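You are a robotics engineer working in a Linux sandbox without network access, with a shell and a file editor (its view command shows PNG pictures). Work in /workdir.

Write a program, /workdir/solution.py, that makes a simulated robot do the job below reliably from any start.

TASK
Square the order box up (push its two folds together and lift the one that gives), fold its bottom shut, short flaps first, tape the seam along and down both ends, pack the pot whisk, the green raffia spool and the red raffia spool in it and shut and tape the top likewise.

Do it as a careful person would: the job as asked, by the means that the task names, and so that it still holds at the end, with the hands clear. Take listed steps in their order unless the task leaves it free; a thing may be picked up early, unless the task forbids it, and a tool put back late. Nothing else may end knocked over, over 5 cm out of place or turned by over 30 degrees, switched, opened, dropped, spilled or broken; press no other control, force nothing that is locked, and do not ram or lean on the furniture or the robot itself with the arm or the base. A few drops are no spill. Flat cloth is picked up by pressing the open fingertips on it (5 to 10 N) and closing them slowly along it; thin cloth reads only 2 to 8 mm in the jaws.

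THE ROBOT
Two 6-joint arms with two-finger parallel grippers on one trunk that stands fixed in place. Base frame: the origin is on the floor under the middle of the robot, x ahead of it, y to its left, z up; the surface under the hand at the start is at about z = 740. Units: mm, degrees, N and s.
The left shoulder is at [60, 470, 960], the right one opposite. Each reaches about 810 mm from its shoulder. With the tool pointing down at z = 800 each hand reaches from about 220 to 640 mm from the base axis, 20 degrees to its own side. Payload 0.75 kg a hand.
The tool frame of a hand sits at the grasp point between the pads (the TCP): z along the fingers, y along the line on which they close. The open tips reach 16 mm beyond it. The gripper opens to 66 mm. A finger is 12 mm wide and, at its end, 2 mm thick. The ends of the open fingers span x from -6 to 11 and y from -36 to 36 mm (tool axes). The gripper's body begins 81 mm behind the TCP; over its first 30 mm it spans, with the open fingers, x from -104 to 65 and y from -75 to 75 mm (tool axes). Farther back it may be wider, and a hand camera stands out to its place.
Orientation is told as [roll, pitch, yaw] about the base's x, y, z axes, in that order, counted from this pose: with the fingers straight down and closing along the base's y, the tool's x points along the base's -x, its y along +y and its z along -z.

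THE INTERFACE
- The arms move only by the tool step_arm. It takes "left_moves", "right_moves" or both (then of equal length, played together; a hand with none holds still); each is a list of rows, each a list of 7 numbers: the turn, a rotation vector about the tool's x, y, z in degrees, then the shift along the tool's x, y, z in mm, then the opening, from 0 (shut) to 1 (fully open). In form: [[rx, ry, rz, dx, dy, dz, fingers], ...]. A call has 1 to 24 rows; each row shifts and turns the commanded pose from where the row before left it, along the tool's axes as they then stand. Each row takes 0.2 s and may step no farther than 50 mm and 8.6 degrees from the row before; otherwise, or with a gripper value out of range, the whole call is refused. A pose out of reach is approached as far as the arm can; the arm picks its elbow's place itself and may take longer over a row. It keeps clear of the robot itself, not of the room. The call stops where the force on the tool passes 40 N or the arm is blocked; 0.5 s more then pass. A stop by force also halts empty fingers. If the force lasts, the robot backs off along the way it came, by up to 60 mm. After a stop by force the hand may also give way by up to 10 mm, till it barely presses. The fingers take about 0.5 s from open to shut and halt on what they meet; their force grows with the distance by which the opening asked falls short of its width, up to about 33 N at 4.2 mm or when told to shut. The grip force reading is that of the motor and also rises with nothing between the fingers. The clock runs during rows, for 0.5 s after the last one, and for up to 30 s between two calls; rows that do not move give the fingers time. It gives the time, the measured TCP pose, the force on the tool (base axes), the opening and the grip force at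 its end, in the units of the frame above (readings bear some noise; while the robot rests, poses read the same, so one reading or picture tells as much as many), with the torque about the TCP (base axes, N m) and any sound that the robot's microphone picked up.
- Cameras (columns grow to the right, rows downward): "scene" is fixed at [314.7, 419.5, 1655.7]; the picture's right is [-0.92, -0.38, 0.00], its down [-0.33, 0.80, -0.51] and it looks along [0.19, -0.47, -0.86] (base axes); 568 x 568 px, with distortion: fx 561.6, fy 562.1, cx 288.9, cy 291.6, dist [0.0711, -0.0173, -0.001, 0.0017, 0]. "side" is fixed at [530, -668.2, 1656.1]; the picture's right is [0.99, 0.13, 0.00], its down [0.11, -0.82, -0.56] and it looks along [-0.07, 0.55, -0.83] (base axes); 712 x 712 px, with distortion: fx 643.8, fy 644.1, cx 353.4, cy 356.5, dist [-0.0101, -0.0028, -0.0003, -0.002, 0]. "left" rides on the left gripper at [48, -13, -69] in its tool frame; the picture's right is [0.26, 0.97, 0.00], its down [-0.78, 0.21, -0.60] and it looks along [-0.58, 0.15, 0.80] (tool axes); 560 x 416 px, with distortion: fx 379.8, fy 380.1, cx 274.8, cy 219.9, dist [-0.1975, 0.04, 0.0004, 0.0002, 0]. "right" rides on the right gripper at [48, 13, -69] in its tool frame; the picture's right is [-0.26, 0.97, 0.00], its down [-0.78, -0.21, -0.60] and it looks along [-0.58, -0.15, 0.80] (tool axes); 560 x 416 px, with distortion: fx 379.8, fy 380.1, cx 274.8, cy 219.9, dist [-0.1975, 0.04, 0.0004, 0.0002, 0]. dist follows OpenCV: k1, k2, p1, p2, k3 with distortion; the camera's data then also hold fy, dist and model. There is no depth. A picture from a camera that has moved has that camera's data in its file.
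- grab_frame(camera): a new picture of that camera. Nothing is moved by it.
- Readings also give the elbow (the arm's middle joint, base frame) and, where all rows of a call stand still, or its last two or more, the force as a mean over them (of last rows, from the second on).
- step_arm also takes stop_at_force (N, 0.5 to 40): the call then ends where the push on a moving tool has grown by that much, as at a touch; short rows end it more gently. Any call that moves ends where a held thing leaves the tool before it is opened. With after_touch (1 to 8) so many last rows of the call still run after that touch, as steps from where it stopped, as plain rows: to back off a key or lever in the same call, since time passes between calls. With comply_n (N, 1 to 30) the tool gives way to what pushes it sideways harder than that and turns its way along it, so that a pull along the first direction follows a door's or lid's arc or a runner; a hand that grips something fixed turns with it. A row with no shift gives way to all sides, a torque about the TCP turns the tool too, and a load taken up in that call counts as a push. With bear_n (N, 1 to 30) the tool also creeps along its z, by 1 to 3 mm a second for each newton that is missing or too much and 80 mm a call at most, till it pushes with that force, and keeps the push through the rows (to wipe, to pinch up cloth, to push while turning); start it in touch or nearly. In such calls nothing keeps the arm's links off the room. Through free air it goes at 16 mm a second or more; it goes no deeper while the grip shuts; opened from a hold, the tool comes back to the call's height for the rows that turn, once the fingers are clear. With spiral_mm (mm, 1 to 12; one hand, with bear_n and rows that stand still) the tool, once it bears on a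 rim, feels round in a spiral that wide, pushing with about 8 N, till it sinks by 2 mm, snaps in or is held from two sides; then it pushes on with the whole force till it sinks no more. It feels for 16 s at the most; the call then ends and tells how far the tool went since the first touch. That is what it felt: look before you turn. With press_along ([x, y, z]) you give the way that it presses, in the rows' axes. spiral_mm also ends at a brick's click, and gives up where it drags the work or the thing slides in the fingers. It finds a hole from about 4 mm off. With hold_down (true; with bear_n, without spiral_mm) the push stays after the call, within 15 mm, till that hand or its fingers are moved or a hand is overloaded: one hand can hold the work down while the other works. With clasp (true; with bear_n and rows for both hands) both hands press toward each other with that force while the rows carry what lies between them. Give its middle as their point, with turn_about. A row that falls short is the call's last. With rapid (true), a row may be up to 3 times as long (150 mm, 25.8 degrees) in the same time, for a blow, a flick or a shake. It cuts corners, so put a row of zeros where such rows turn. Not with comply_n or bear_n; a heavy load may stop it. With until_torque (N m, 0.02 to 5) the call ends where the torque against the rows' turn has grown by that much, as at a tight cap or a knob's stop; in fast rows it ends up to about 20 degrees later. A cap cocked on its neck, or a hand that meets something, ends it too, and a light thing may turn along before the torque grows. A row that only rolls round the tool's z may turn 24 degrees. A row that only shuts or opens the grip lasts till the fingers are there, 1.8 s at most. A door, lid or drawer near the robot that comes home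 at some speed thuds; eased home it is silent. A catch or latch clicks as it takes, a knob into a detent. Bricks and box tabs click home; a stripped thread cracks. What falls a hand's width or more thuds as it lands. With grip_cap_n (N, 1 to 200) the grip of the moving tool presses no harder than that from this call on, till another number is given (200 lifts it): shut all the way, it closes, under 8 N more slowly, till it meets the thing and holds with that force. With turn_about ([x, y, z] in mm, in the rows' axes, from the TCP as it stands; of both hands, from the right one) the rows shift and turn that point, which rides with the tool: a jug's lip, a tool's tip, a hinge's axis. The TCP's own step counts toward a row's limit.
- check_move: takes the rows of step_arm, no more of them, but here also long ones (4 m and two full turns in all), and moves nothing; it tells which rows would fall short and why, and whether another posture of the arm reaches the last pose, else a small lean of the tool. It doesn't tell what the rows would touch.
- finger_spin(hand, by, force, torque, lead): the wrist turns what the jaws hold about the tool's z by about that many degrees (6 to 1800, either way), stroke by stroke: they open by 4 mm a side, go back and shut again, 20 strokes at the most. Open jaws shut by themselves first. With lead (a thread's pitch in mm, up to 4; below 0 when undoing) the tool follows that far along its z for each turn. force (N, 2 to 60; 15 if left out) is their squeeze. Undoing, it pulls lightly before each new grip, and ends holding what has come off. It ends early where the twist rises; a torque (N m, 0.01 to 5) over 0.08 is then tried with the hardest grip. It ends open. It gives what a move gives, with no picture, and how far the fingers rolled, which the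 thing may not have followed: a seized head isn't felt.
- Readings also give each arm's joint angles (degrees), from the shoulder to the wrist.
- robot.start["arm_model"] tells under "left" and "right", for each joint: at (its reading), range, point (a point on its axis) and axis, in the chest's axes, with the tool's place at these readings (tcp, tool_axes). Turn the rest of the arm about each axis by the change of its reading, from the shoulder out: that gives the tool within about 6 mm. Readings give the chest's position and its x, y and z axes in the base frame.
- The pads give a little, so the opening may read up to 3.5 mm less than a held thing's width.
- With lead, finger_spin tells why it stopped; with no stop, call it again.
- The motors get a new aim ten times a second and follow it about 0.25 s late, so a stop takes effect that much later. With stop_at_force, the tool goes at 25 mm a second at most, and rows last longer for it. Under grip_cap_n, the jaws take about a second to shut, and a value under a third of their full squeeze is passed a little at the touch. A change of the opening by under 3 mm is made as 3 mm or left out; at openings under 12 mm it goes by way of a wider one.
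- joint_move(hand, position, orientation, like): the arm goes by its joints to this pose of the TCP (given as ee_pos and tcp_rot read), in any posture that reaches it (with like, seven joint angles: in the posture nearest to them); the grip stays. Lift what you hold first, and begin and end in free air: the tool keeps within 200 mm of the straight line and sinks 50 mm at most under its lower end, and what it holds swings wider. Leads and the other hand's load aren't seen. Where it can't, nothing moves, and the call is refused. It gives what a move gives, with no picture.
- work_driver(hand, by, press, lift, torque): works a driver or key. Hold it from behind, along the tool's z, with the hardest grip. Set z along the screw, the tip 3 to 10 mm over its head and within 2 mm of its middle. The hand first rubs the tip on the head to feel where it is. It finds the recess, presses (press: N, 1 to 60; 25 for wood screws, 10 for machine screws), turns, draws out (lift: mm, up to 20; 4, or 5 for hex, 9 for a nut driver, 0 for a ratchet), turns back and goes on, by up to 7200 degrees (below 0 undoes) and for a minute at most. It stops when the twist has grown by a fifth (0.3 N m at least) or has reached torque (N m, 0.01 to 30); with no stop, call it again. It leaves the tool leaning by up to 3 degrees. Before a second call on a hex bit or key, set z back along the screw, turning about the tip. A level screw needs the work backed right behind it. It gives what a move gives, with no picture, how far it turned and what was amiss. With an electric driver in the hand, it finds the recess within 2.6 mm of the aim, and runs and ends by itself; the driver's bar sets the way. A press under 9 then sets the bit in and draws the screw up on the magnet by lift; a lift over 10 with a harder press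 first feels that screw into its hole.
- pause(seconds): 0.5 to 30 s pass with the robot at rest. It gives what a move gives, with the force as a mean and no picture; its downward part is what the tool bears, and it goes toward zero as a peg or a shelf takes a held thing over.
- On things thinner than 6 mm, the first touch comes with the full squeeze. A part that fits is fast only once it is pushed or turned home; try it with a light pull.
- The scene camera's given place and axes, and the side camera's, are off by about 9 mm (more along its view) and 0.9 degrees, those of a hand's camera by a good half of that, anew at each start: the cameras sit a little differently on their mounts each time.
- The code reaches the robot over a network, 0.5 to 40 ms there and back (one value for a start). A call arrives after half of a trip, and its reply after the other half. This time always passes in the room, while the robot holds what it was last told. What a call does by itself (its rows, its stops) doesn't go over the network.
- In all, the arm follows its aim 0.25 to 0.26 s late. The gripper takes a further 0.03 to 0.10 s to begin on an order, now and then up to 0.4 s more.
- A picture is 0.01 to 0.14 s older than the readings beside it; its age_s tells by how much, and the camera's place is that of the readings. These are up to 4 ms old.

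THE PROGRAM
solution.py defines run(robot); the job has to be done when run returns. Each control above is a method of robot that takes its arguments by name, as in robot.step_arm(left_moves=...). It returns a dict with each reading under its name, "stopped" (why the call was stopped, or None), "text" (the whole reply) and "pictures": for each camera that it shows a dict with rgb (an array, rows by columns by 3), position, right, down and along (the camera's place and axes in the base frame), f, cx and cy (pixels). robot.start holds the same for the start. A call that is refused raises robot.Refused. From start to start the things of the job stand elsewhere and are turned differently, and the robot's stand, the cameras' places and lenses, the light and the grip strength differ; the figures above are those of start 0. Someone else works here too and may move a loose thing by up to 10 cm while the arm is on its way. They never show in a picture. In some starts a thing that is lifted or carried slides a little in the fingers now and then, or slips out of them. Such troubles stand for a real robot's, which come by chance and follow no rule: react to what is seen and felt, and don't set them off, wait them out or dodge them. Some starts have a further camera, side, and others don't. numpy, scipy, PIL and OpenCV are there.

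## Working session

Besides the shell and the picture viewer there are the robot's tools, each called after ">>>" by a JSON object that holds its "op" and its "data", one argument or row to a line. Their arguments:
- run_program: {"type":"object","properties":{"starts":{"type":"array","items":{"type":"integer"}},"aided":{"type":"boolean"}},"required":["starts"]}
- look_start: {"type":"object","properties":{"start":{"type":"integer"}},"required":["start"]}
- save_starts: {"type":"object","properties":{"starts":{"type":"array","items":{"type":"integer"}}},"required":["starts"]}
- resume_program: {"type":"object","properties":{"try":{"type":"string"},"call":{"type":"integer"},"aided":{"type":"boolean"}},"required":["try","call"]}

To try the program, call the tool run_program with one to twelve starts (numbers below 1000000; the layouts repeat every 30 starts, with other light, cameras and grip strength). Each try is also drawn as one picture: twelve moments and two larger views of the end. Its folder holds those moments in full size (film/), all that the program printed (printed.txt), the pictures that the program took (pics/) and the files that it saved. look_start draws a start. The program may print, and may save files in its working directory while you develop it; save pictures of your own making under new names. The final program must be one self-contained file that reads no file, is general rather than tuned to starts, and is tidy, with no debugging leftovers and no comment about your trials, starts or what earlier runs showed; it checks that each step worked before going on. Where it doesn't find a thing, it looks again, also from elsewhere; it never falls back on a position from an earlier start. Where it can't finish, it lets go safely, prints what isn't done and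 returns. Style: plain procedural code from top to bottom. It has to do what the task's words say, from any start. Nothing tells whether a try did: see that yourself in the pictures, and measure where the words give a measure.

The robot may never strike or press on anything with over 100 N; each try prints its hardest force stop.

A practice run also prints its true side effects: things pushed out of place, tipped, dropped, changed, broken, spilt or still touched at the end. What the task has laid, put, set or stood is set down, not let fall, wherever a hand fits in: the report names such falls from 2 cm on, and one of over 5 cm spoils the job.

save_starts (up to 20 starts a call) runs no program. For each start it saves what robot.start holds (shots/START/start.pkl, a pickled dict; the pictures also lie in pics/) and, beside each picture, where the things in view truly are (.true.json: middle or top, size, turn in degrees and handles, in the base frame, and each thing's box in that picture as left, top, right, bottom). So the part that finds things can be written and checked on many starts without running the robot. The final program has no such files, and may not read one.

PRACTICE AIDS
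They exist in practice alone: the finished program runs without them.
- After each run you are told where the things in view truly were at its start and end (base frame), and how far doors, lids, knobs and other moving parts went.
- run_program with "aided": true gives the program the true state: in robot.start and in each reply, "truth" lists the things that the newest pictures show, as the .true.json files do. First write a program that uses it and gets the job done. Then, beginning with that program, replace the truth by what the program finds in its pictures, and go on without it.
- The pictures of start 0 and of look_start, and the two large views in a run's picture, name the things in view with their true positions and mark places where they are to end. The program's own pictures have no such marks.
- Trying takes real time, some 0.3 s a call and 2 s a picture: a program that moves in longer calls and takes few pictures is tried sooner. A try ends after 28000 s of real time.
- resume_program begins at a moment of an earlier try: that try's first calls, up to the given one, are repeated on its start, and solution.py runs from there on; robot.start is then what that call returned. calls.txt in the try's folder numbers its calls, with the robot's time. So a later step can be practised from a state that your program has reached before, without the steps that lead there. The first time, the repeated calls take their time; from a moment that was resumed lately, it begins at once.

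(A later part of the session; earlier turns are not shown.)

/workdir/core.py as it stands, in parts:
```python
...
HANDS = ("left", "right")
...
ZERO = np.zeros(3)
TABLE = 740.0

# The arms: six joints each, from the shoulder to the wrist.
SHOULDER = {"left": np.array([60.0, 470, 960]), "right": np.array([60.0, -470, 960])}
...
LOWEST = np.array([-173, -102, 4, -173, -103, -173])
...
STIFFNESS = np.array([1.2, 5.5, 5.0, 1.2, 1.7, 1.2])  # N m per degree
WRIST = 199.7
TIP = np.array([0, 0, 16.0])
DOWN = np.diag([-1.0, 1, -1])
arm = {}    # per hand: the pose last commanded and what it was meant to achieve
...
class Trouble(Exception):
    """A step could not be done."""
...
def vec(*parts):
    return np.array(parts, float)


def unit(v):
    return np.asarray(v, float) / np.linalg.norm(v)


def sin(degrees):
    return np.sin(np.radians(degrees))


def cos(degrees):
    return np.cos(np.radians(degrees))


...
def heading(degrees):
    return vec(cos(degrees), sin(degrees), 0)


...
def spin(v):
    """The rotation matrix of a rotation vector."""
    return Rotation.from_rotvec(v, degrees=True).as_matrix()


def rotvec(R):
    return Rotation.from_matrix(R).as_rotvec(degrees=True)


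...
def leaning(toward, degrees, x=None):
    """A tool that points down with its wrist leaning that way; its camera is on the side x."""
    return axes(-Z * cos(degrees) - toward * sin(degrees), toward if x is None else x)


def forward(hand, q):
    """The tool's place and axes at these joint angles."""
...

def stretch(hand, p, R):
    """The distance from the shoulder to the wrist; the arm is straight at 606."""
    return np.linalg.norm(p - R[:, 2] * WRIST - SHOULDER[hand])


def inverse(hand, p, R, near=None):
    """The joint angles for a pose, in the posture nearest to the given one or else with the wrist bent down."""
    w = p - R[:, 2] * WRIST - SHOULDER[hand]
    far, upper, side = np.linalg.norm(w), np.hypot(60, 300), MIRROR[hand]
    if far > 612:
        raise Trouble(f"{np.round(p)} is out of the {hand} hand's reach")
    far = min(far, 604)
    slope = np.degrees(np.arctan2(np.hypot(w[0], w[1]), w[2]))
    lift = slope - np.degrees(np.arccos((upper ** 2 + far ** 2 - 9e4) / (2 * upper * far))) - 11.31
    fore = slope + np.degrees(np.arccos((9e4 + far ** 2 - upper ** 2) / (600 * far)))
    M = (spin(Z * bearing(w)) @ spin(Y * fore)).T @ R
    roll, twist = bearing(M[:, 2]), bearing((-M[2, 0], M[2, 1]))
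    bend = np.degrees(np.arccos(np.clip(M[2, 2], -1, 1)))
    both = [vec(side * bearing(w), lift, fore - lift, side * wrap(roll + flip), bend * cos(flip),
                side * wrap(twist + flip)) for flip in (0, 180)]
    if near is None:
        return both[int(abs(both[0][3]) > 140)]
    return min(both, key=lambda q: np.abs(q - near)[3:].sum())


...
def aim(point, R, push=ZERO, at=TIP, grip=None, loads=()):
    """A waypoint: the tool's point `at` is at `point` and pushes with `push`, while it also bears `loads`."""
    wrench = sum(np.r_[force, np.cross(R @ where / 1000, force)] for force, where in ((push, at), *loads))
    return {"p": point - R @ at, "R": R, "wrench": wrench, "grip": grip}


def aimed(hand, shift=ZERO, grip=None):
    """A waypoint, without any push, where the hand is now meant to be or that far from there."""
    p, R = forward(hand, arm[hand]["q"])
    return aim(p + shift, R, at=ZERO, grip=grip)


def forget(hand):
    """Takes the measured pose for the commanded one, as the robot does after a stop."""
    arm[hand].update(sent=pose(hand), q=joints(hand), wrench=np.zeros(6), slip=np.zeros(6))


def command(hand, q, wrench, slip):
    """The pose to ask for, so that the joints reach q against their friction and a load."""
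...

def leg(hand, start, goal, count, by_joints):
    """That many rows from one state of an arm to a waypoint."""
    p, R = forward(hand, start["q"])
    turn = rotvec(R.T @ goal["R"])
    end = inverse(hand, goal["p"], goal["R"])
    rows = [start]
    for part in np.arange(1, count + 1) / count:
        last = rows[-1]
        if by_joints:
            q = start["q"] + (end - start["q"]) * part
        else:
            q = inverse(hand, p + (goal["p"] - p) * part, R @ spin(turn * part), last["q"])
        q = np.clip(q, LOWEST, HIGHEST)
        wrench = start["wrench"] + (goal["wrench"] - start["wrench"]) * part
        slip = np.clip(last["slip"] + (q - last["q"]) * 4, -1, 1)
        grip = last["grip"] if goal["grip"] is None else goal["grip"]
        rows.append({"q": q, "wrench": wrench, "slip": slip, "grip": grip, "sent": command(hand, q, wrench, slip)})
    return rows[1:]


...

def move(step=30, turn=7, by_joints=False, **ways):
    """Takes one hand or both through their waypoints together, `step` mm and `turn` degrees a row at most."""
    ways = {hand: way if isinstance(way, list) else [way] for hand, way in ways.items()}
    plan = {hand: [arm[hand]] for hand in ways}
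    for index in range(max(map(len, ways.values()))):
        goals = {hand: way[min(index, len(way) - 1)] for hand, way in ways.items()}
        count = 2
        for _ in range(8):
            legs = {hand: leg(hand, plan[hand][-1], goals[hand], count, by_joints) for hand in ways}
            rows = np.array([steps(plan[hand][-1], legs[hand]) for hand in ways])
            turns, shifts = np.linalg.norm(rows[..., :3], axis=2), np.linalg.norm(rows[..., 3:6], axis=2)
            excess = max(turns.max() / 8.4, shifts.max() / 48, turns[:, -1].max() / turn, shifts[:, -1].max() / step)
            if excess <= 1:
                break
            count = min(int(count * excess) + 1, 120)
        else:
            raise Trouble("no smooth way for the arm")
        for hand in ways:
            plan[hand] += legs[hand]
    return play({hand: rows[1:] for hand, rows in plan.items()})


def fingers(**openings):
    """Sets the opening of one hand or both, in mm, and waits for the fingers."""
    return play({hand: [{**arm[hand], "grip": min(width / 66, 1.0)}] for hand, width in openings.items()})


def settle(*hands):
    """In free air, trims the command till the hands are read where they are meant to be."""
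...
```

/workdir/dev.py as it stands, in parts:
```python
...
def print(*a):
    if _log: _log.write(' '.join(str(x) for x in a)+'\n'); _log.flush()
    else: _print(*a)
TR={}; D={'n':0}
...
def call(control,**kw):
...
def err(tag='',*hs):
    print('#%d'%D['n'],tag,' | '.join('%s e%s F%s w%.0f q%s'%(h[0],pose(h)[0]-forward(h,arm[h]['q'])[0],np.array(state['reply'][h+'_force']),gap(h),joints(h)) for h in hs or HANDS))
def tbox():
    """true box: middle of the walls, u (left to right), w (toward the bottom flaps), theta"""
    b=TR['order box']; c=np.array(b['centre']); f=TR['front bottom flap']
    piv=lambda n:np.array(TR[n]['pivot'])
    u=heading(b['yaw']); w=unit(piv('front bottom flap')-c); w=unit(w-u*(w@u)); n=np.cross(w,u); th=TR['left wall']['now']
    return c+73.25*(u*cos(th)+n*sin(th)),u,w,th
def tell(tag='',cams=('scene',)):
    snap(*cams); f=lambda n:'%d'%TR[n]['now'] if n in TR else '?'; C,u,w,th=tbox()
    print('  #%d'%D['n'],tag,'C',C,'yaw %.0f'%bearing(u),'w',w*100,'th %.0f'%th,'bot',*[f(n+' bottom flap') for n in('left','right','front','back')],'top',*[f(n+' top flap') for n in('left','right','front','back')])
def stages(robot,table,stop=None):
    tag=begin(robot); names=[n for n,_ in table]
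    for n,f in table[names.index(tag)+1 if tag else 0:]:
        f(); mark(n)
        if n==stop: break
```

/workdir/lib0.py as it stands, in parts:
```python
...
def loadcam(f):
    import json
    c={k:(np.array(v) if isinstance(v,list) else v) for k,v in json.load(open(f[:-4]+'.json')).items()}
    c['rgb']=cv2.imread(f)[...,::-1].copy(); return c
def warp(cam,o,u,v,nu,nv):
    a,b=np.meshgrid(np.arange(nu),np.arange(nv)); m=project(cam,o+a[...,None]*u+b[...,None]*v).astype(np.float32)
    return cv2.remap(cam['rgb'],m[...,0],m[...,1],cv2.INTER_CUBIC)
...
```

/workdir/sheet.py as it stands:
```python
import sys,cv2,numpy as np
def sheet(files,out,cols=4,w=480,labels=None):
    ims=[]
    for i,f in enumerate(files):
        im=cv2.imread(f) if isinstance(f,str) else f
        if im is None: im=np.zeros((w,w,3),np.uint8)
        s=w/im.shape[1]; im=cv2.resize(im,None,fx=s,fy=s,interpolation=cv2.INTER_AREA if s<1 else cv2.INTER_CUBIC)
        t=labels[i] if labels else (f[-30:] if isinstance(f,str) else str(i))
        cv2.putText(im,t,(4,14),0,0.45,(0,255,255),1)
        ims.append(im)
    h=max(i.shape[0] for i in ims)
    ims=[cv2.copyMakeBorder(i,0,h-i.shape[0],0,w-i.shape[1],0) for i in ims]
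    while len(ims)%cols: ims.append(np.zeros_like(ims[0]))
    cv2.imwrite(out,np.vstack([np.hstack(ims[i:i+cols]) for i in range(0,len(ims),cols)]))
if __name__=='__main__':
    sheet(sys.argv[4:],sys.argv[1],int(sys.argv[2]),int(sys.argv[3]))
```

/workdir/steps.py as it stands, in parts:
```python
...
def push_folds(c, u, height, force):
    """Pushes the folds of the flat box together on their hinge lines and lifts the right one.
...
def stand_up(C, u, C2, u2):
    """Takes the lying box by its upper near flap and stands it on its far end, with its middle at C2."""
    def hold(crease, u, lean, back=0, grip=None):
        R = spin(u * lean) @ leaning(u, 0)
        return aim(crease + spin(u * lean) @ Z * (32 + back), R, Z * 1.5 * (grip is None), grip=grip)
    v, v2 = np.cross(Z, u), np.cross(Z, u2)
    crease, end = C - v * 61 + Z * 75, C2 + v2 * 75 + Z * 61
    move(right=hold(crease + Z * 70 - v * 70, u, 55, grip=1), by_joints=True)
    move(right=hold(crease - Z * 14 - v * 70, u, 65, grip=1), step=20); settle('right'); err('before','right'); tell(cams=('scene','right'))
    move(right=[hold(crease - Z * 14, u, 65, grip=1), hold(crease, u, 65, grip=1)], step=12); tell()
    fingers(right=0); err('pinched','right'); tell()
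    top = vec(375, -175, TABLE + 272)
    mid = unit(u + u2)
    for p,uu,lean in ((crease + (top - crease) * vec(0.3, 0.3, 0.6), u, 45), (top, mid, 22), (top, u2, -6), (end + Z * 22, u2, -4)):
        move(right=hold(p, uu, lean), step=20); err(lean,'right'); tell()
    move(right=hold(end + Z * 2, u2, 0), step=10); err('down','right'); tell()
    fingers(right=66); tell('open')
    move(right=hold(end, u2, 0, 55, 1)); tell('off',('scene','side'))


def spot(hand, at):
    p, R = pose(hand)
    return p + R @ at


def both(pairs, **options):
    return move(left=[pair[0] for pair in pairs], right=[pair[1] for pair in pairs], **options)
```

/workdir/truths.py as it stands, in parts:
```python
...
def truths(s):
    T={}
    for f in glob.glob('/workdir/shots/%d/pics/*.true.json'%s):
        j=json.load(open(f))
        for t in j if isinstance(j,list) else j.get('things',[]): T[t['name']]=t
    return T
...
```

View /workdir/v/a.png

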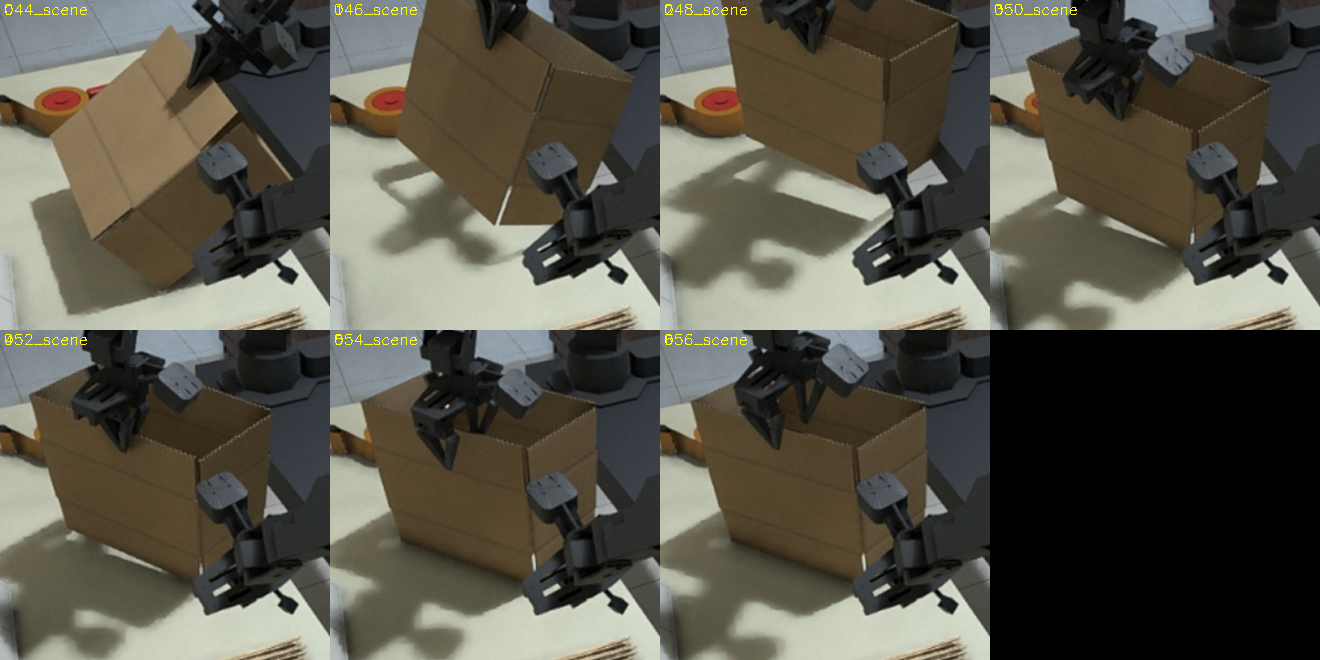

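```bash
cd /workdir; cat > t4.py <<'E'
from truths import *
import glob,sys
from sheet import sheet
ims=[]
for f in sorted(glob.glob('runs/044*/data/*scene.pkl')):
    d=pickle.load(open(f,'rb')); T=d['truth']; cam=d['cam']; fl=T['back bottom flap']
    cam={k:(np.array(v) if isinstance(v,list) else v) for k,v in cam.items()}
    ax=unit(fl['axis']); pv=np.array(fl['pivot']); e=unit(np.array(fl['centre'])-pv); n=np.cross(ax,e)
    p,R=d['pose']['right']; tip=p+R[:,2]*16
    print(f[-14:],'tip in flap frame',np.array([ax,e,n])@(tip-pv), 'tool z',np.array([ax,e,n])@R[:,2]*57,'y',np.array([ax,e,n])@R[:,1]*57)
    im=warp(cam,pv-ax*160+e*130,ax,-e,320,200)[...,::-1].copy(); q=np.array([ax,e])@(tip-pv); cv2.circle(im,(int(q[0]+160),int(130-q[1])),3,(0,255,0)); cv2.rectangle(im,(23,56),(297,130),(255,0,0)); ims.append(im)
sheet(ims[1:9],'v/a.png',4,320)
E
python3 t4.py
```

```text
/028_scene.pkl tip in flap frame [ 0.2 99.9  4.9] tool z [ -0.1 -51.7  24. ] y [ 0.  24.  51.7]
/031_scene.pkl tip in flap frame [-1.1 32.4 -5.3] tool z [ -0.  -51.6  24.2] y [ 0.2 24.2 51.6]
/033_scene.pkl tip in flap frame [-0.9 38.  12.6] tool z [ -0.1 -56.1   9.9] y [ 0.2  9.9 56.1]
/035_scene.pkl tip in flap frame [-13.   37.7  13.6] tool z [ -3.  -56.7   5. ] y [ 0.4  5.  56.8]
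/037_scene.pkl tip in flap frame [-25.2  40.2   5.4] tool z [ -6.3 -56.6   2.9] y [-0.1  2.9 56.9]
/039_scene.pkl tip in flap frame [-27.1  39.1   2.4] tool z [ -6.9 -56.6  -1.1] y [ 2.2 -1.4 56.9]
/041_scene.pkl tip in flap frame [-23.7  44.9  -0.7] tool z [ -7.  -56.4  -2. ] y [ 3.1 -2.4 56.9]
/043_scene.pkl tip in flap frame [-24.9  39.7   1.3] tool z [ -4.7 -56.8  -3. ] y [ 0.9 -3.  56.9]
/045_scene.pkl tip in flap frame [-50.4  41.8 -11.7] tool z [  0.2 -57.    0.6] y [ 0.5  0.6 57. ]
/047_scene.pkl tip in flap frame [-50.4  81.3 -14.1] tool z [  0.3 -56.9   2.3] y [ 0.4  2.3 56.9]
```

View /workdir/v/a.png

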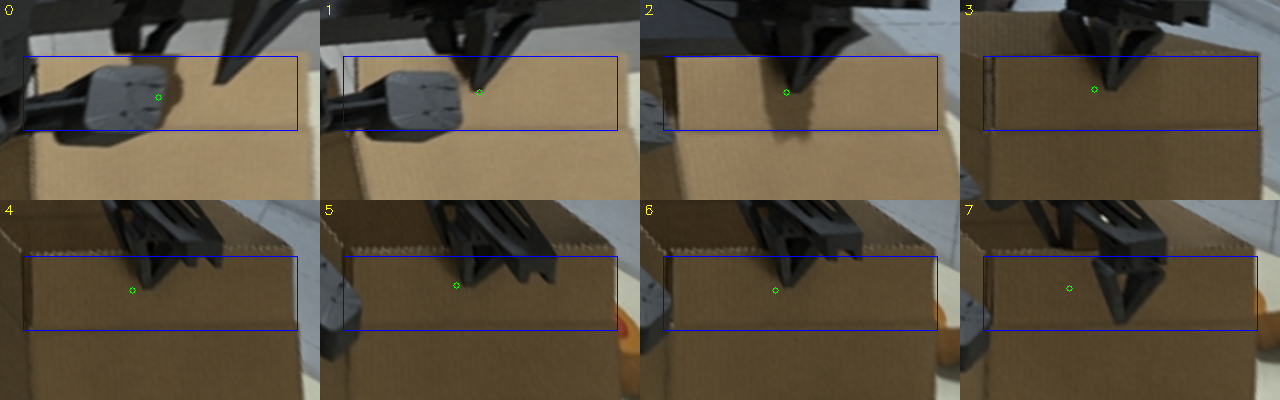

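```bash
cd /workdir; python3 - <<'E'
s=open('steps.py').read()
s=s.replace("(top, u2, -6), (end + Z * 22, u2, -4))","(top, u2, 3), (end + Z * 22, u2, 3))").replace("hold(end + Z * 2, u2, 0), step=10","hold(end + Z * 2, u2, 3), step=10")
b=s.index('def spot(')
s=s[:b]+'''def seat(H, u, corner, H2, u2):
    """Pinches both short flaps of the upright box, squares it and puts the middle H of its opening at H2."""
    def pinch(H, u, corner, high, grip=None, lean=14):
        across = spin(Z * corner) @ u
        out = np.cross(across, Z)
        return [aim(H + side * u * 137 + (Z * cos(lean) + side * out * sin(lean)) * 28 + Z * high,
                    leaning(side * out, lean, -across), grip=grip) for side in (-1, 1)]
    both([pinch(H, u, corner, 80, 1, 25)], by_joints=True); settle(*HANDS); err('above'); tell()
    both([pinch(H, u, corner, 0)], step=15); settle(*HANDS)
    fingers(left=0, right=0); err('pinched'); tell()
    both([pinch(H2, u2, 104, 3)], step=10, turn=4); err('seated'); tell()
    both([pinch(H2, u2, 95, 0)], step=10, turn=4); err('seated'); tell()
    fingers(left=66, right=66); tell('open')
    both([pinch(H2, u2, 90, 65, 1, 25)], step=20); tell('off')


def fold_shorts(H, u):
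    """Folds both short flaps in at once, so far beyond level that they spring back no higher."""
    v = np.cross(Z, u)

    def tips(inward, high, lean=12, push=ZERO[:2]):
        return [aim(H + side * u * (137 - inward) + v * 12 + Z * high, spin(-u * 6) @ leaning(side * u, lean, -v),
                    -side * u * push[0] - Z * push[1], grip=0) for side in (-1, 1)]

    def arc(angle, radius, push, lean):
        return tips(radius * sin(angle) - 3 * cos(angle), radius * cos(angle) + 3 * sin(angle), lean, push * vec(cos(angle), sin(angle)))
    both([tips(-40, 95, 25), tips(-28, 56, 20)], step=20); settle(*HANDS); err('beside'); tell()
    for a in ((0, 56, 2, 18), (25, 56, 5, 16), (50, 56, 4, 16), (75, 54, 4, 16), (100, 50, 4, 14), (125, 46, 5, 10), (150, 43, 7, 5)):
        both([arc(*a)], step=10)
        if a[0] in (50,100,150): err(a[0]); tell()
    call("pause", seconds=5); tell('held')
    both([tips(40, -20, 10), tips(40, 30, 15), tips(0, 100, 25)], step=15); tell('free')


'''+s[b:]
open('steps.py','w').write(s)
E
cat > e1.py <<'E'

CLOSE=vec(385,-150,0); CU=heading(-48.5)
def sq():
    b=TR['order box']; c=np.array(b['centre']); c[2]=740; push_folds(c,heading(b['yaw']),8.7,22)
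def up():
    C,u,w,th=tbox(); stand_up(C,u,CLOSE+Z*875,CU)
def se():
    C,u,w,th=tbox(); seat(C+Z*57,u,th,CLOSE+Z*933,CU)
def sh():
    C,u,w,th=tbox(); fold_shorts(C+Z*57,u)
def run(robot):
    stages(robot,[('square',sq),('up',up),('seat',se),('shorts',sh)])
E
./mk dev.py steps.py e1.py
```

```text
(no output)
```

>>> {"op": "resume_program", "data": {
  "try": "044_start7",
  "call": 47,
  "aided": true
}}

```text
start 7: the program crashed; ended at 83 s after 22 calls; force stops 0; side effects: order box left bottom is still touched; order box right bottom is still touched; picture: runs/045_start7/film.png
truly, at the start (base frame, mm): order box middle [418.0, -122.0, 742.0], turned -85.0 degrees; pot whisk middle [418.0, 147.0, 764.0], turned 85.0 degrees; order box inside top [364.0, -126.0, 818.0], turned -85.0 degrees; green raffia spool middle [327.0, 262.0, 768.0], turned 8.0 degrees; red raffia spool middle [539.0, 269.0, 768.0], turned 23.0 degrees; order box front bottom flap middle [320.0, -130.0, 742.0], turned to 0.0 degrees (shut 90.0, open 0.0); order box left bottom flap middle [318.0, -67.0, 748.0], turned to 0.0 degrees (shut 90.0, open 0.0); order box left wall middle [413.0, -59.0, 748.0], turned to 2.0 degrees (shut 90.0, open 0.0); order box back bottom flap middle [332.0, -279.0, 751.0], turned to 0.0 degrees (shut 90.0, open 0.0); order box back wall middle [430.0, -271.0, 751.0], turned to 178.0 degrees (shut 90.0, open 0.0); order box left top flap middle [507.0, -51.0, 748.0], turned to 0.0 degrees (shut 90.0, open 0.0); order box front top flap middle [517.0, -113.0, 742.0], turned to 0.0 degrees (shut 90.0, open 0.0); order box right bottom flap middle [341.0, -341.0, 744.0], turned to -0.0 degrees (shut 90.0, open 0.0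); order box right wall middle [436.0, -334.0, 744.0], turned to 2.0 degrees (shut 90.0, open 0.0); order box back top flap middle [529.0, -263.0, 751.0], turned to 0.0 degrees (shut 90.0, open 0.0); order box right top flap middle [530.0, -326.0, 744.0], turned to -0.0 degrees (shut 90.0, open 0.0)
truly, at the end (base frame, mm): order box middle [278.0, -236.0, 876.0], turned -69.0 degrees; pot whisk middle [418.0, 147.0, 764.0], turned 85.0 degrees; order box inside top [350.0, -209.0, 931.0], turned -69.0 degrees; green raffia spool middle [327.0, 262.0, 768.0], turned 8.0 degrees; red raffia spool middle [539.0, 269.0, 768.0], turned 23.0 degrees; order box right bottom flap middle [403.0, -354.0, 971.0], turned to 2.7 degrees (shut 90.0, open 0.0); order box left bottom flap middle [305.0, -97.0, 971.0], turned to 2.1 degrees (shut 90.0, open 0.0); order box right wall middle [403.0, -356.0, 876.0], turned to 76.8 degrees (shut 90.0, open 0.0); order box left wall middle [305.0, -95.0, 876.0], turned to 76.8 degrees (shut 90.0, open 0.0); order box back bottom flap middle [429.0, -215.0, 975.0], turned to 1.5 degrees (shut 90.0, open 0.0); order box front bottom flap middle [278.0, -236.0, 975.0], turned to 0.0 degrees (shut 90.0, open 0.0); order box back wall middle [430.0, -215.0, 876.0], turned to 103.2 degrees (shut 90.0, open 0.0); order box right top flap middle [403.0, -356.0, 782.0], turned to 0.0 degrees (shut 90.0, open 0.0); order box left top flap middle [305.0, -95.0, 782.0], turned to -0.0 degrees (shut 90.0, open 0.0); order box back top flap middle [430.0, -215.0, 778.0], turned to 0.6 degrees (shut 90.0, open 0.0); order box front top flap middle [279.0, -236.0, 778.0], turned to 1.5 degrees (shut 90.0, open 0.0)
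truly, parts that move: order box front bottom flap turns from 90 (shut) to 0 (open) degrees: 0 at the start, 0 to 0 on the way, 0 at the end; order box left bottom flap turns from 90 (shut) to 0 (open) degrees: 0 at the start, 0 to 2.5 on the way, 2.1 at the end; order box left wall turns from 90 (shut) to 0 (open) degrees: 2 at the start, 2 to 90.7 on the way, 76.8 at the end; order box back bottom flap turns from 90 (shut) to 0 (open) degrees: 0 at the start, -10.5 to 3.2 on the way, 1.5 at the end; order box back wall turns from 90 (shut) to 0 (open) degrees: 178 at the start, 89.3 to 178 on the way, 103.2 at the end; order box left top flap turns from 90 (shut) to 0 (open) degrees: 0 at the start, 0 to 0 on the way, -0 at the end; order box front top flap turns from 90 (shut) to 0 (open) degrees: 0 at the start, 0 to 4.5 on the way, 1.5 at the end; order box right bottom flap turns from 90 (shut) to 0 (open) degrees: -0 at the start, -0 to 2.7 on the way, 2.7 at the end
Traceback (most recent call last):
  File "solution.py", line 448, in run
    stages(robot,[('square',sq),('up',up),('seat',se),('shorts',sh)])
    ~~~~~~^^^^^^^^^^^^^^^^^^^^^^^^^^^^^^^^^^^^^^^^^^^^^^^^^^^^^^^^^^^
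  File "solution.py", line 334, in stages
    f(); mark(n)
    ~^^
  File "solution.py", line 446, in sh
    C,u,w,th=tbox(); fold_shorts(C+Z*57,u)
                     ~~~~~~~~~~~^^^^^^^^^^
  File "solution.py", line 423, in fold_shorts
    both([arc(*a)], step=10)
    ~~~~^^^^^^^^^^^^^^^^^^^^
  File "solution.py", line 435, in both
    return move(left=[pair[0] for pair in pairs], right=[pair[1] for pair in pairs], **options)
  File "solution.py", line 232, in move
    legs = {hand: leg(hand, plan[hand][-1], goals[hand], count, by_joints) for hand in ways}
                  ~~~^^^^^^^^^^^^^^^^^^^^^^^^^^^^^^^^^^^^^^^^^^^^^^^^^^^^^
  File "solution.py", line 185, in leg
    end = inverse(hand, goal["p"], goal["R"])
  File "solution.py", line 106, in inverse
    raise Trouble(f"{np.round(p)} is out of the {hand} hand's reach")
<run_path>.Trouble: [323 -117 1000] is out of the left hand's reach
```

```bash
cd /workdir; ./L; ./Y 4 330 - scene 1: 390 -150 930 230
```

```text
/workdir/runs/045_start7/
resumed 044_start7/state/60.7.pkl up 0.2
#50 above l e[1 -1 0] F[-8 16 -8] w66 q[66 29 53 -0 73 92] | r e[-2 0 -1] F[17 4 4] w66 q[11 23 63 25 100 -11]
  #51  C [360 -226 876] yaw -68 w [0 0 100] th 74 bot 0 0 0 1 top 0 0 1 1
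#56 pinched l e[-0 2 0] F[6 -15 2] w0 q[67 39 48 -1 79 92] | r e[-2 1 -4] F[13 4 -0] w0 q[17 22 77 14 83 -11]
  #57  C [354 -236 876] yaw -70 w [0 0 100] th 75 bot 1 0 0 1 top 0 0 1 0
#58 seated l e[-1 1 1] F[8 -20 2] w0 q[69 34 57 -8 77 125] | r e[-2 -0 -0] F[-13 -6 -4] w0 q[22 29 65 12 93 -34]
  #59  C [354 -236 876] yaw -70 w [0 0 100] th 75 bot 1 0 0 1 top 0 0 1 0
#60 seated l e[-2 -0 -0] F[8 -20 3] w0 q[68 33 59 -6 75 115] | r e[-3 2 -4] F[16 7 1] w0 q[21 28 68 13 90 -26]
  #61  C [354 -236 876] yaw -70 w [0 0 100] th 75 bot 1 0 0 1 top 0 0 1 0
  #63 open C [353 -234 876] yaw -69 w [0 0 100] th 76 bot 1 0 0 1 top 0 0 1 0
  #65 off C [354 -234 876] yaw -69 w [0 0 100] th 76 bot 1 0 0 1 top 0 0 1 0
== MARK seat call 65 t 78.0
#67 beside l e[-1 -0 -1] F[-10 19 -6] w0 q[63 37 48 8 76 85] | r e[0 -0 1] F[-8 0 -3] w0 q[3 11 89 17 91 -18]
  #68  C [354 -234 876] yaw -69 w [0 0 100] th 76 bot 1 0 0 1 top 0 0 1 0
```

View /workdir/v/a.png

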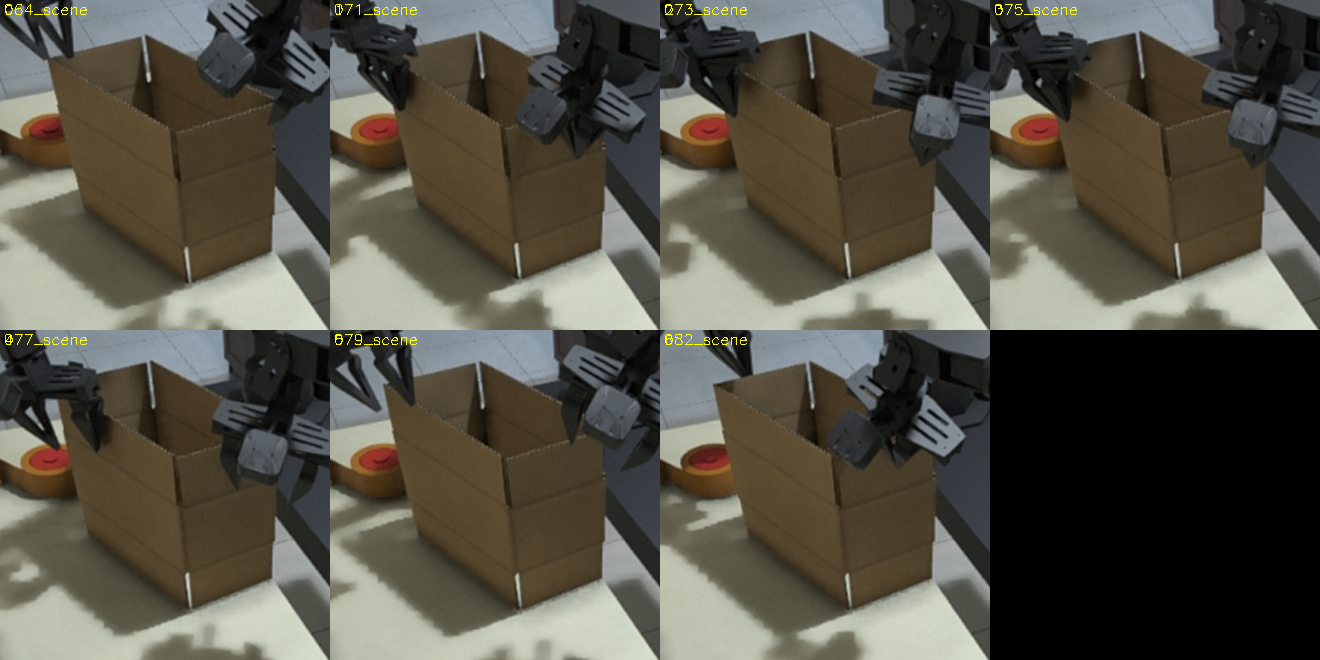

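```bash
cd /workdir; python3 - <<'E'
s=open('core.py').read()
s=s.replace('''    if far > 612:
        raise Trouble(f"{np.round(p)} is out of the {hand} hand's reach")
    far = min(far, 604)
''','''    far = min(far, 604)
''')
s=s.replace('''def stretch(hand, p, R):
    """The distance from the shoulder to the wrist; the arm is straight at 606."""
    return np.linalg.norm(p - R[:, 2] * WRIST - SHOULDER[hand])
''','''def stretch(hand, p, R):
    """The distance from the shoulder to the wrist; the arm is straight at 606."""
    return np.linalg.norm(p - R[:, 2] * WRIST - SHOULDER[hand])


def eased(hand, point, R, at):
    """The pose with the tool's point `at` at `point`, leaning toward the shoulder if the reach needs that."""
    wrist, shoulder = -R @ (at + Z * WRIST), SHOULDER[hand] - point
    near, far = np.linalg.norm(wrist), np.linalg.norm(shoulder)
    if far > near + REACH:
        raise Trouble(f"{np.round(point)} is out of the {hand} hand's reach")
    if np.linalg.norm(wrist - shoulder) > REACH:
        angle = np.arccos(wrist @ shoulder / (near * far)) - np.arccos((near ** 2 + far ** 2 - REACH ** 2) / (2 * near * far))
        R = spin(unit(np.cross(wrist, shoulder)) * np.degrees(angle)) @ R
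    return point - R @ at, R
''')
s=s.replace("WRIST = 199.7\n","WRIST, REACH = 199.7, 594\n")
s=s.replace('''return {"p": point - R @ at, "R": R, "wrench": wrench, "grip": grip}''','''return {"point": point, "R": R, "at": at, "wrench": wrench, "grip": grip}''')
a=s.index('def aimed('); b=s.index('def forget(')
s=s[:a]+'''def aimed(hand, shift=ZERO, grip=None):
    """A waypoint, without any push, where the hand is now meant to be or that far from there."""
    p, R = forward(hand, arm[hand]["q"])
    return aim(p + R @ TIP + shift, R, grip=grip)


def above(way, height=ALOFT):
    """The waypoint without its push, and raised to that height."""
    return {**way, "point": vec(*way["point"][:2], max(height, way["point"][2])), "wrench": np.zeros(6)}


'''+s[b:]
s=s.replace("TABLE = 740.0\n","TABLE, ALOFT = 740.0, 1065.0\n")
a=s.index('def leg('); b=s.index('        q = np.clip(q, LOWEST')
s=s[:a]+'''def leg(hand, start, goal, count):
    """That many rows from one state of an arm straight to a waypoint."""
    (p, R), at = forward(hand, start["q"]), goal["at"]
    p_end, R_end = eased(hand, goal["point"], goal["R"], at)
    swing, turn = inverse(hand, p_end, R_end) - start["q"], rotvec(R.T @ R_end)
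    rows = [start]
    for part in np.arange(1, count + 1) / count:
        last, rough = rows[-1], start["q"] + swing * part
        turned = forward(hand, rough)[1] if np.abs(swing[3:]).max() > 80 else R @ spin(turn * part)
        q = inverse(hand, *eased(hand, (p + R @ at) * (1 - part) + goal["point"] * part, turned, at), rough)
'''+s[b:]
s=s.replace("def move(step=30, turn=7, by_joints=False, **ways)","def move(step=30, turn=7, **ways)").replace("goals[hand], count, by_joints)","goals[hand], count)")
open('core.py','w').write(s)
s=open('steps.py').read()
s=s.replace(", by_joints=True","")
s=s.replace("move(right=hold(end, u2, 0, 55, 1))","move(right=above(aimed('right')))")
s=s.replace("both([pinch(H, u, corner, 80, 1, 25)])","hover(pinch(H, u, corner, 0, 1))")
s=s.replace("both([pinch(H2, u2, 90, 65, 1, 25)], step=20)","rise()")
s=s.replace("both([tips(-40, 95, 25), tips(-28, 56, 20)], step=20)","hover(tips(-40, 0, 20)); both([tips(-28, 56, 20)], step=20)")
s+='''

def rise(*hands):
    """Lifts the hands straight up, clear of everything."""
    return move(**{hand: above(aimed(hand)) for hand in hands or HANDS})


def hover(pair):
    """Takes both hands up and over to above their waypoints."""
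    return move(**{hand: [above(aimed(hand)), above(way)] for hand, way in zip(HANDS, pair)})
'''
open('steps.py','w').write(s)
E
./mk dev.py steps.py e1.py
```

```text
(no output)
```

>>> {"op": "resume_program", "data": {
  "try": "044_start7",
  "call": 47,
  "aided": true
}}

```text
start 7: the program ran to its end; ended at 102 s after 37 calls; force stops 0; side effects: none; picture: runs/046_start7/film.png
truly, at the start (base frame, mm): order box middle [418.0, -122.0, 742.0], turned -85.0 degrees; pot whisk middle [418.0, 147.0, 764.0], turned 85.0 degrees; order box inside top [364.0, -126.0, 818.0], turned -85.0 degrees; green raffia spool middle [327.0, 262.0, 768.0], turned 8.0 degrees; red raffia spool middle [539.0, 269.0, 768.0], turned 23.0 degrees; order box front bottom flap middle [320.0, -130.0, 742.0], turned to 0.0 degrees (shut 90.0, open 0.0); order box left bottom flap middle [318.0, -67.0, 748.0], turned to 0.0 degrees (shut 90.0, open 0.0); order box left wall middle [413.0, -59.0, 748.0], turned to 2.0 degrees (shut 90.0, open 0.0); order box back bottom flap middle [332.0, -279.0, 751.0], turned to 0.0 degrees (shut 90.0, open 0.0); order box back wall middle [430.0, -271.0, 751.0], turned to 178.0 degrees (shut 90.0, open 0.0); order box left top flap middle [507.0, -51.0, 748.0], turned to 0.0 degrees (shut 90.0, open 0.0); order box front top flap middle [517.0, -113.0, 742.0], turned to 0.0 degrees (shut 90.0, open 0.0); order box right bottom flap middle [341.0, -341.0, 744.0], turned to -0.0 degrees (shut 90.0, open 0.0); order box right wall middle [436.0, -334.0, 744.0], turned to 2.0 degrees (shut 90.0, open 0.0); order box back top flap middle [529.0, -263.0, 751.0], turned to 0.0 degrees (shut 90.0, open 0.0); order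 box right top flap middle [530.0, -326.0, 744.0], turned to -0.0 degrees (shut 90.0, open 0.0)
truly, at the end (base frame, mm): order box middle [326.0, -195.0, 876.0], turned -47.0 degrees; pot whisk middle [418.0, 147.0, 764.0], turned 85.0 degrees; order box inside top [382.0, -143.0, 931.0], turned -47.0 degrees; green raffia spool middle [327.0, 262.0, 768.0], turned 8.0 degrees; red raffia spool middle [539.0, 269.0, 768.0], turned 23.0 degrees; order box left bottom flap middle [313.0, -68.0, 933.0], turned to 90.0 degrees (shut 90.0, open 0.0); order box right bottom flap middle [450.0, -217.0, 932.0], turned to 91.9 degrees (shut 90.0, open 0.0); order box back bottom flap middle [438.0, -90.0, 975.0], turned to -0.6 degrees (shut 90.0, open 0.0); order box left wall middle [287.0, -41.0, 876.0], turned to 90.3 degrees (shut 90.0, open 0.0); order box right wall middle [477.0, -245.0, 876.0], turned to 90.3 degrees (shut 90.0, open 0.0); order box front bottom flap middle [326.0, -195.0, 975.0], turned to 0.0 degrees (shut 90.0, open 0.0); order box back wall middle [438.0, -90.0, 876.0], turned to 89.7 degrees (shut 90.0, open 0.0); order box left top flap middle [287.0, -41.0, 782.0], turned to -0.0 degrees (shut 90.0, open 0.0); order box right top flap middle [476.0, -245.0, 782.0], turned to 0.0 degrees (shut 90.0, open 0.0); order box back top flap middle [437.0, -91.0, 778.0], turned to 1.5 degrees (shut 90.0, open 0.0); order box front top flap middle [326.0, -195.0, 778.0], turned to 0.6 degrees (shut 90.0, open 0.0)
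truly, parts that move: order box front bottom flap turns from 90 (shut) to 0 (open) degrees: 0 at the start, 0 to 0 on the way, 0 at the end; order box left bottom flap turns from 90 (shut) to 0 (open) degrees: 0 at the start, -12.1 to 151.6 on the way, 90 at the end; order box left wall turns from 90 (shut) to 0 (open) degrees: 2 at the start, 2 to 105 on the way, 90.3 at the end; order box back bottom flap turns from 90 (shut) to 0 (open) degrees: 0 at the start, -0.6 to 1.1 on the way, -0.6 at the end; order box back wall turns from 90 (shut) to 0 (open) degrees: 178 at the start, 75 to 178 on the way, 89.7 at the end; order box left top flap turns from 90 (shut) to 0 (open) degrees: 0 at the start, 0 to 0 on the way, -0 at the end; order box front top flap turns from 90 (shut) to 0 (open) degrees: 0 at the start, 0 to 1.4 on the way, 0.6 at the end; order box right bottom flap turns from 90 (shut) to 0 (open) degrees: -0 at the start, -9.9 to 154.7 on the way, 91.9 at the end
```

```bash
cd /workdir; ./L; ./Y 4 330 - scene 1: 390 -150 930 230
```

```text
/workdir/runs/046_start7/
resumed 044_start7/state/60.7.pkl up 0.2
#51 above l e[1 0 0] F[-9 19 -11] w66 q[66 37 34 -1 88 92] | r e[-1 -1 2] F[4 2 2] w66 q[17 22 56 14 103 -6]
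  #52  C [390 -180 876] yaw -49 w [0 0 100] th 74 bot 0 0 0 1 top 0 0 1 1
#55 pinched l e[1 -1 -1] F[10 -21 9] w3 q[66 40 47 -0 79 91] | r e[0 6 1] F[-9 -1 -0] w2 q[17 22 76 14 83 -11]
  #56  C [389 -177 876] yaw -49 w [0 0 100] th 76 bot -12 -9 0 1 top 0 0 1 1
#57 seated l e[-2 -3 -2] F[10 -21 2] w2 q[69 35 55 -7 78 123] | r e[-2 8 0] F[-13 -3 -4] w2 q[22 29 64 12 93 -35]
  #58  C [383 -149 878] yaw -48 w [0 0 100] th 105 bot -9 -9 0 1 top 0 0 0 1
#59 seated l e[-5 -2 1] F[6 -19 6] w2 q[69 33 58 -6 76 114] | r e[-3 10 0] F[12 6 4] w2 q[22 28 67 13 91 -28]
  #60  C [379 -147 877] yaw -48 w [0 0 100] th 98 bot -9 -9 0 1 top 0 0 0 1
  #62 open C [380 -147 876] yaw -48 w [0 0 100] th 97 bot -1 -1 0 1 top 0 0 0 1
  #64 off C [380 -147 876] yaw -48 w [0 0 100] th 97 bot -1 -1 0 1 top 0 0 0 1
== MARK seat call 64 t 78.2
#69 beside l e[1 0 -2] F[2 -6 4] w0 q[66 20 77 -1 63 109] | r e[-0 1 1] F[12 4 1] w0 q[19 38 45 17 109 -19]
  #70  C [380 -147 876] yaw -48 w [0 0 100] th 97 bot -1 -1 0 1 top 0 0 0 1
#73 50 l e[1 1 -1] F[-10 20 -3] w0 q[63 39 47 1 77 106] | r e[1 -3 4] F[15 5 7] w0 q[27 30 61 14 98 -13]
  #74  C [379 -147 876] yaw -47 w [0 0 100] th 91 bot 45 46 0 1 top 0 0 1 1
#76 100 l e[3 2 -0] F[2 -4 8] w0 q[63 43 47 2 74 105] | r e[-2 4 6] F[-0 2 7] w0 q[29 30 69 13 89 -14]
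  #77  C [379 -146 876] yaw -47 w [0 0 100] th 90 bot 95 95 0 1 top 0 0 0 2
#79 150 l e[1 3 -2] F[-2 9 2] w0 q[62 46 46 4 81 104] | r e[2 -1 3] F[-1 4 5] w0 q[30 32 72 4 83 -13]
  #80  C [379 -146 876] yaw -47 w [0 0 100] th 90 bot 151 154 0 0 top 0 0 0 1
  #82 held C [379 -146 876] yaw -47 w [0 0 100] th 90 bot 151 154 0 0 top 0 0 0 1
  #84 free C [379 -145 876] yaw -47 w [0 0 100] th 90 bot 90 91 0 0 top 0 0 0 1
== MARK shorts call 84 t 101.8
```

View /workdir/v/a.png

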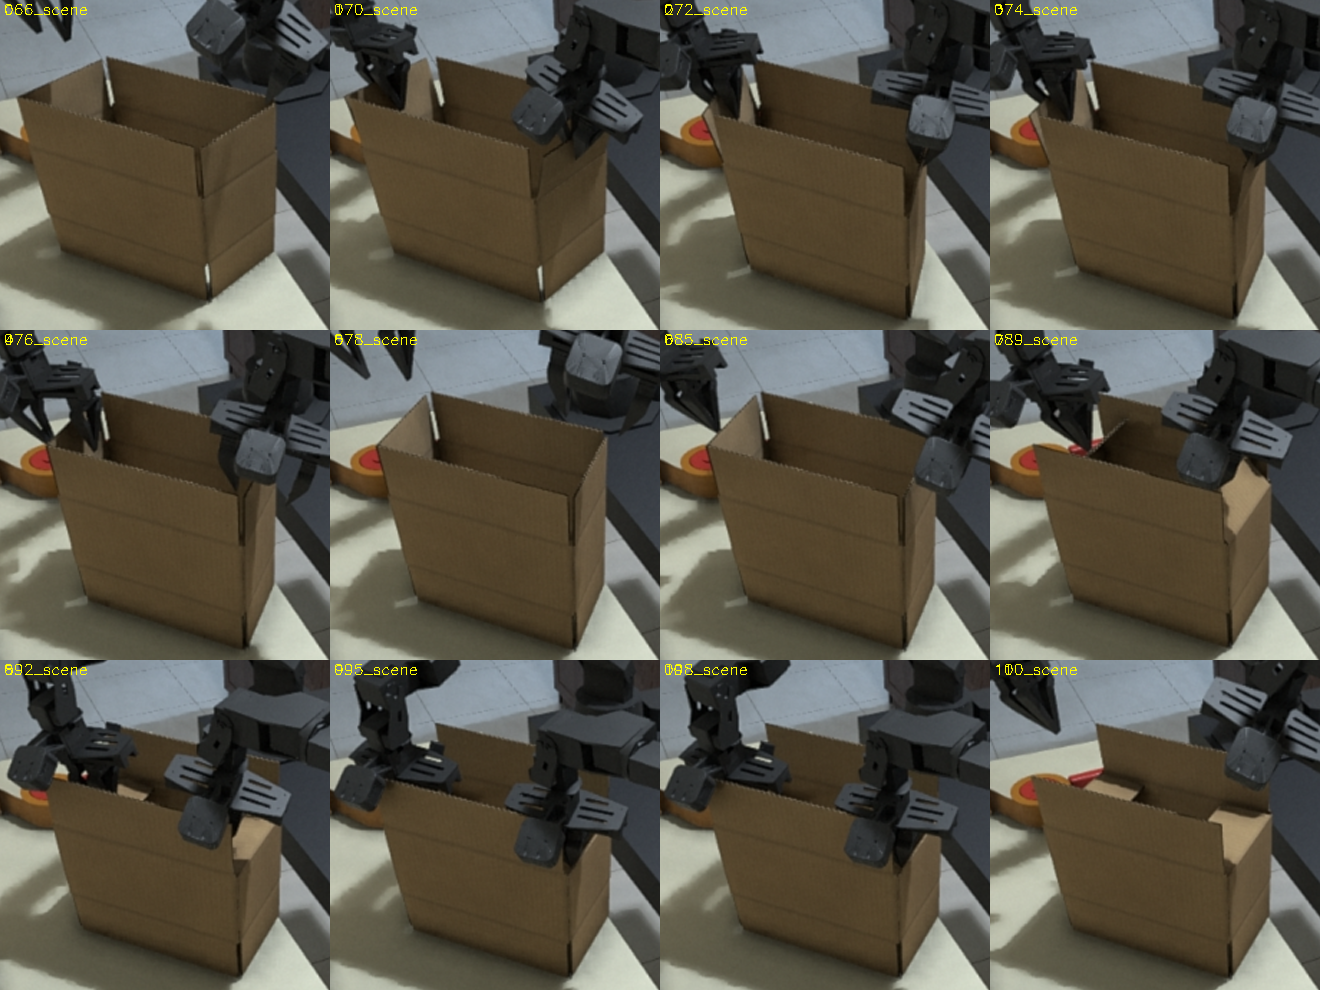

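```bash
cd /workdir
python3 - <<'E'
from truths import *
for s in range(30):
    T=truths(s); g=[t for n,t in T.items() if 'gun' in n]; import os
    print(s,'side' if os.path.exists('shots/%d/pics/000_side.png'%s) else '-   ',[(t['centre'],t['yaw'],t.get('handles'),t['size']) for t in g],[n for n in T if not any(k in n for k in('order box','gun','spool','whisk'))])
E
grep -h "gun" runs/025_start10/log.txt | head; grep -h "roller" runs/03[01]_start10/log.txt | head -20; sed -n 1,60p old/e1.py
```

```text
0 side [] []
1 side [] []
2 side [] []
3 side [] ['leaflet']
4 side [] []
5 side [([532.0, -633.0, 769.0], 34.0, [[464.0, -700.0, 769.0]], [307.0, 125.0, 58.0])] []
6 side [] []
7 side [] []
8 side [] []
9 side [] ['leaflet']
10 side [] []
11 side [] []
12 side [] []
13 side [] []
14 side [] ['leaflet']
15 side [] []
16 side [([557.0, -617.0, 769.0], 5.0, [[465.0, -643.0, 769.0]], [307.0, 125.0, 58.0])] ['leaflet']
17 side [] []
18 side [] []
19 side [] []
20 side [] []
21 side [] []
22 side [] []
23 side [] []
24 side [] []
25 side [] []
26 side [] []
27 side [([499.0, -601.0, 769.0], 10.0, [[410.0, -634.0, 769.0]], [307.0, 125.0, 58.0])] []
28 side [] ['leaflet']
29 side [] []
#145 gun r e[-3  1  1] F[0 0 4]
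#206 off 100 roller [ 351.    2. 1019.] a [-14.  14. -98.] c [-82. -58.   3.] rel [-2. 53. -1.] F [-5. -6. -8.] q [51 23 33 -2 87 20]
#208 off 100 roller [ 347.    9. 1028.] a [-13.  13. -98.] c [-81. -58.   3.] rel [-1. 53.  0.] F [ -9. -10. -14.] q [52 28 22 -2 93 20]
#159  roller [ 490. -240.  879.] a [-33.  36. -87.] c [-80. -59.   5.] rel [ 0. 55.  0.] F [-1.  0.  0.] q [  1  26  68  42  76 -32]
#161  roller [ 493. -204.  864.] a [-29.  37. -89.] c [-81. -59.   2.] rel [ 2. 54.  2.] F [19. -1. -4.] q [  4  24  73  44  70 -33]
#163  roller [ 492. -204.  862.] a [-26.  34. -90.] c [-78. -63.  -2.] rel [ 2. 55.  6.] F [-9. -6. -6.] q [  4  24  73  46  71 -35]
#165  roller [ 479. -217.  896.] a [-29.  28. -92.] c [-64. -77.  -3.] rel [-4. 50. 15.] F [-13.  -4. -10.] q [  4  25  65  47  77 -30]
#167  roller [ 478. -217.  920.] a [-32.  29. -90.] c [-65. -76.  -1.] rel [-10.  44.  20.] F [22. -5. -3.] q [  4  22  67  47  73 -20]
#169  roller [ 489. -209.  928.] a [-21.  21. -96.] c [-81. -59.   5.] rel [-8. 45. 19.] F [20. -2.  0.] q [11 13 74 32 62 -4]
#171  roller [ 482. -212.  923.] a [  -5.   -6. -100.] c [-77. -63.   8.] rel [-9. 44. 19.] F [13. -6. -6.] q [26  7 76  9 56  4]
#174  roller [ 408. -119.  951.] a [ 14. -35. -93.] c [-79. -61.  12.] rel [-9. 39. 20.] F [-2. -9.  3.] q [ 60  12  68 -34  65  38]
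def run(robot):
    begin(robot); C,u,v=stand(); t=-u; psi=np.degrees(np.arctan2(t[1],t[0])); O=C+EZ*2.5
    e=np.zeros(3)
    def K(s,z,al,fs=0,fz=0): return gunat(O+t*s+EZ*z-e,psi,al,t*fs+EZ*fz)
    def rep(tag,*c):
        snap('side',*c); g=G['truth']['red tape gun']; P=rollerpos(); C2,u2,v2=stand(); d=P-C2-EZ*2.5
        print('   >>',tag,'s %.0f v %.0f z %.0f'%(-d@u2,d@v2,d[2])); flaps(); return P
    move(right=[K(-185,10,100),K(-180,-55,120)],step=12); e=rep('near')-(O-t*180-EZ*55); print(e)
    move(right=[K(-165,-65,120),K(-153,-65,120,5)],step=8); rep('5N')
    move(right=K(-153,-65,120,9),step=8); rep('9N')
    move(right=K(-153,-35,120,9,3),step=6); rep('up')
    move(right=K(-153,-5,120,9,3),step=6); rep('up')
    move(right=[K(-149,8,115,8,-3),K(-141,12,110,5,-8)],step=6); rep('corner')
    move(right=[K(-110,12,95,5,-11)],step=6); rep('top')
    move(right=[K(-50,12,70,5,-11)],step=8); rep('top','scene')
```

```bash
cd /workdir; python3 - <<'E'
from lib0 import *
from sheet import sheet
ims=[]
for s in range(30):
    c=loadcam('shots/%d/pics/000_scene.png'%s)
    im=warp(c,vec(900,600,745),vec(0,-4.4,0),vec(-4.4,0,0),330,180)[...,::-1].copy(); cv2.putText(im,str(s),(3,14),0,.5,(0,255,255),1); ims.append(im)
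cv2.imwrite('v/a.png',np.vstack([np.hstack(ims[i:i+5]) for i in range(0,30,5)]))
E
```

```text
(no output)
```

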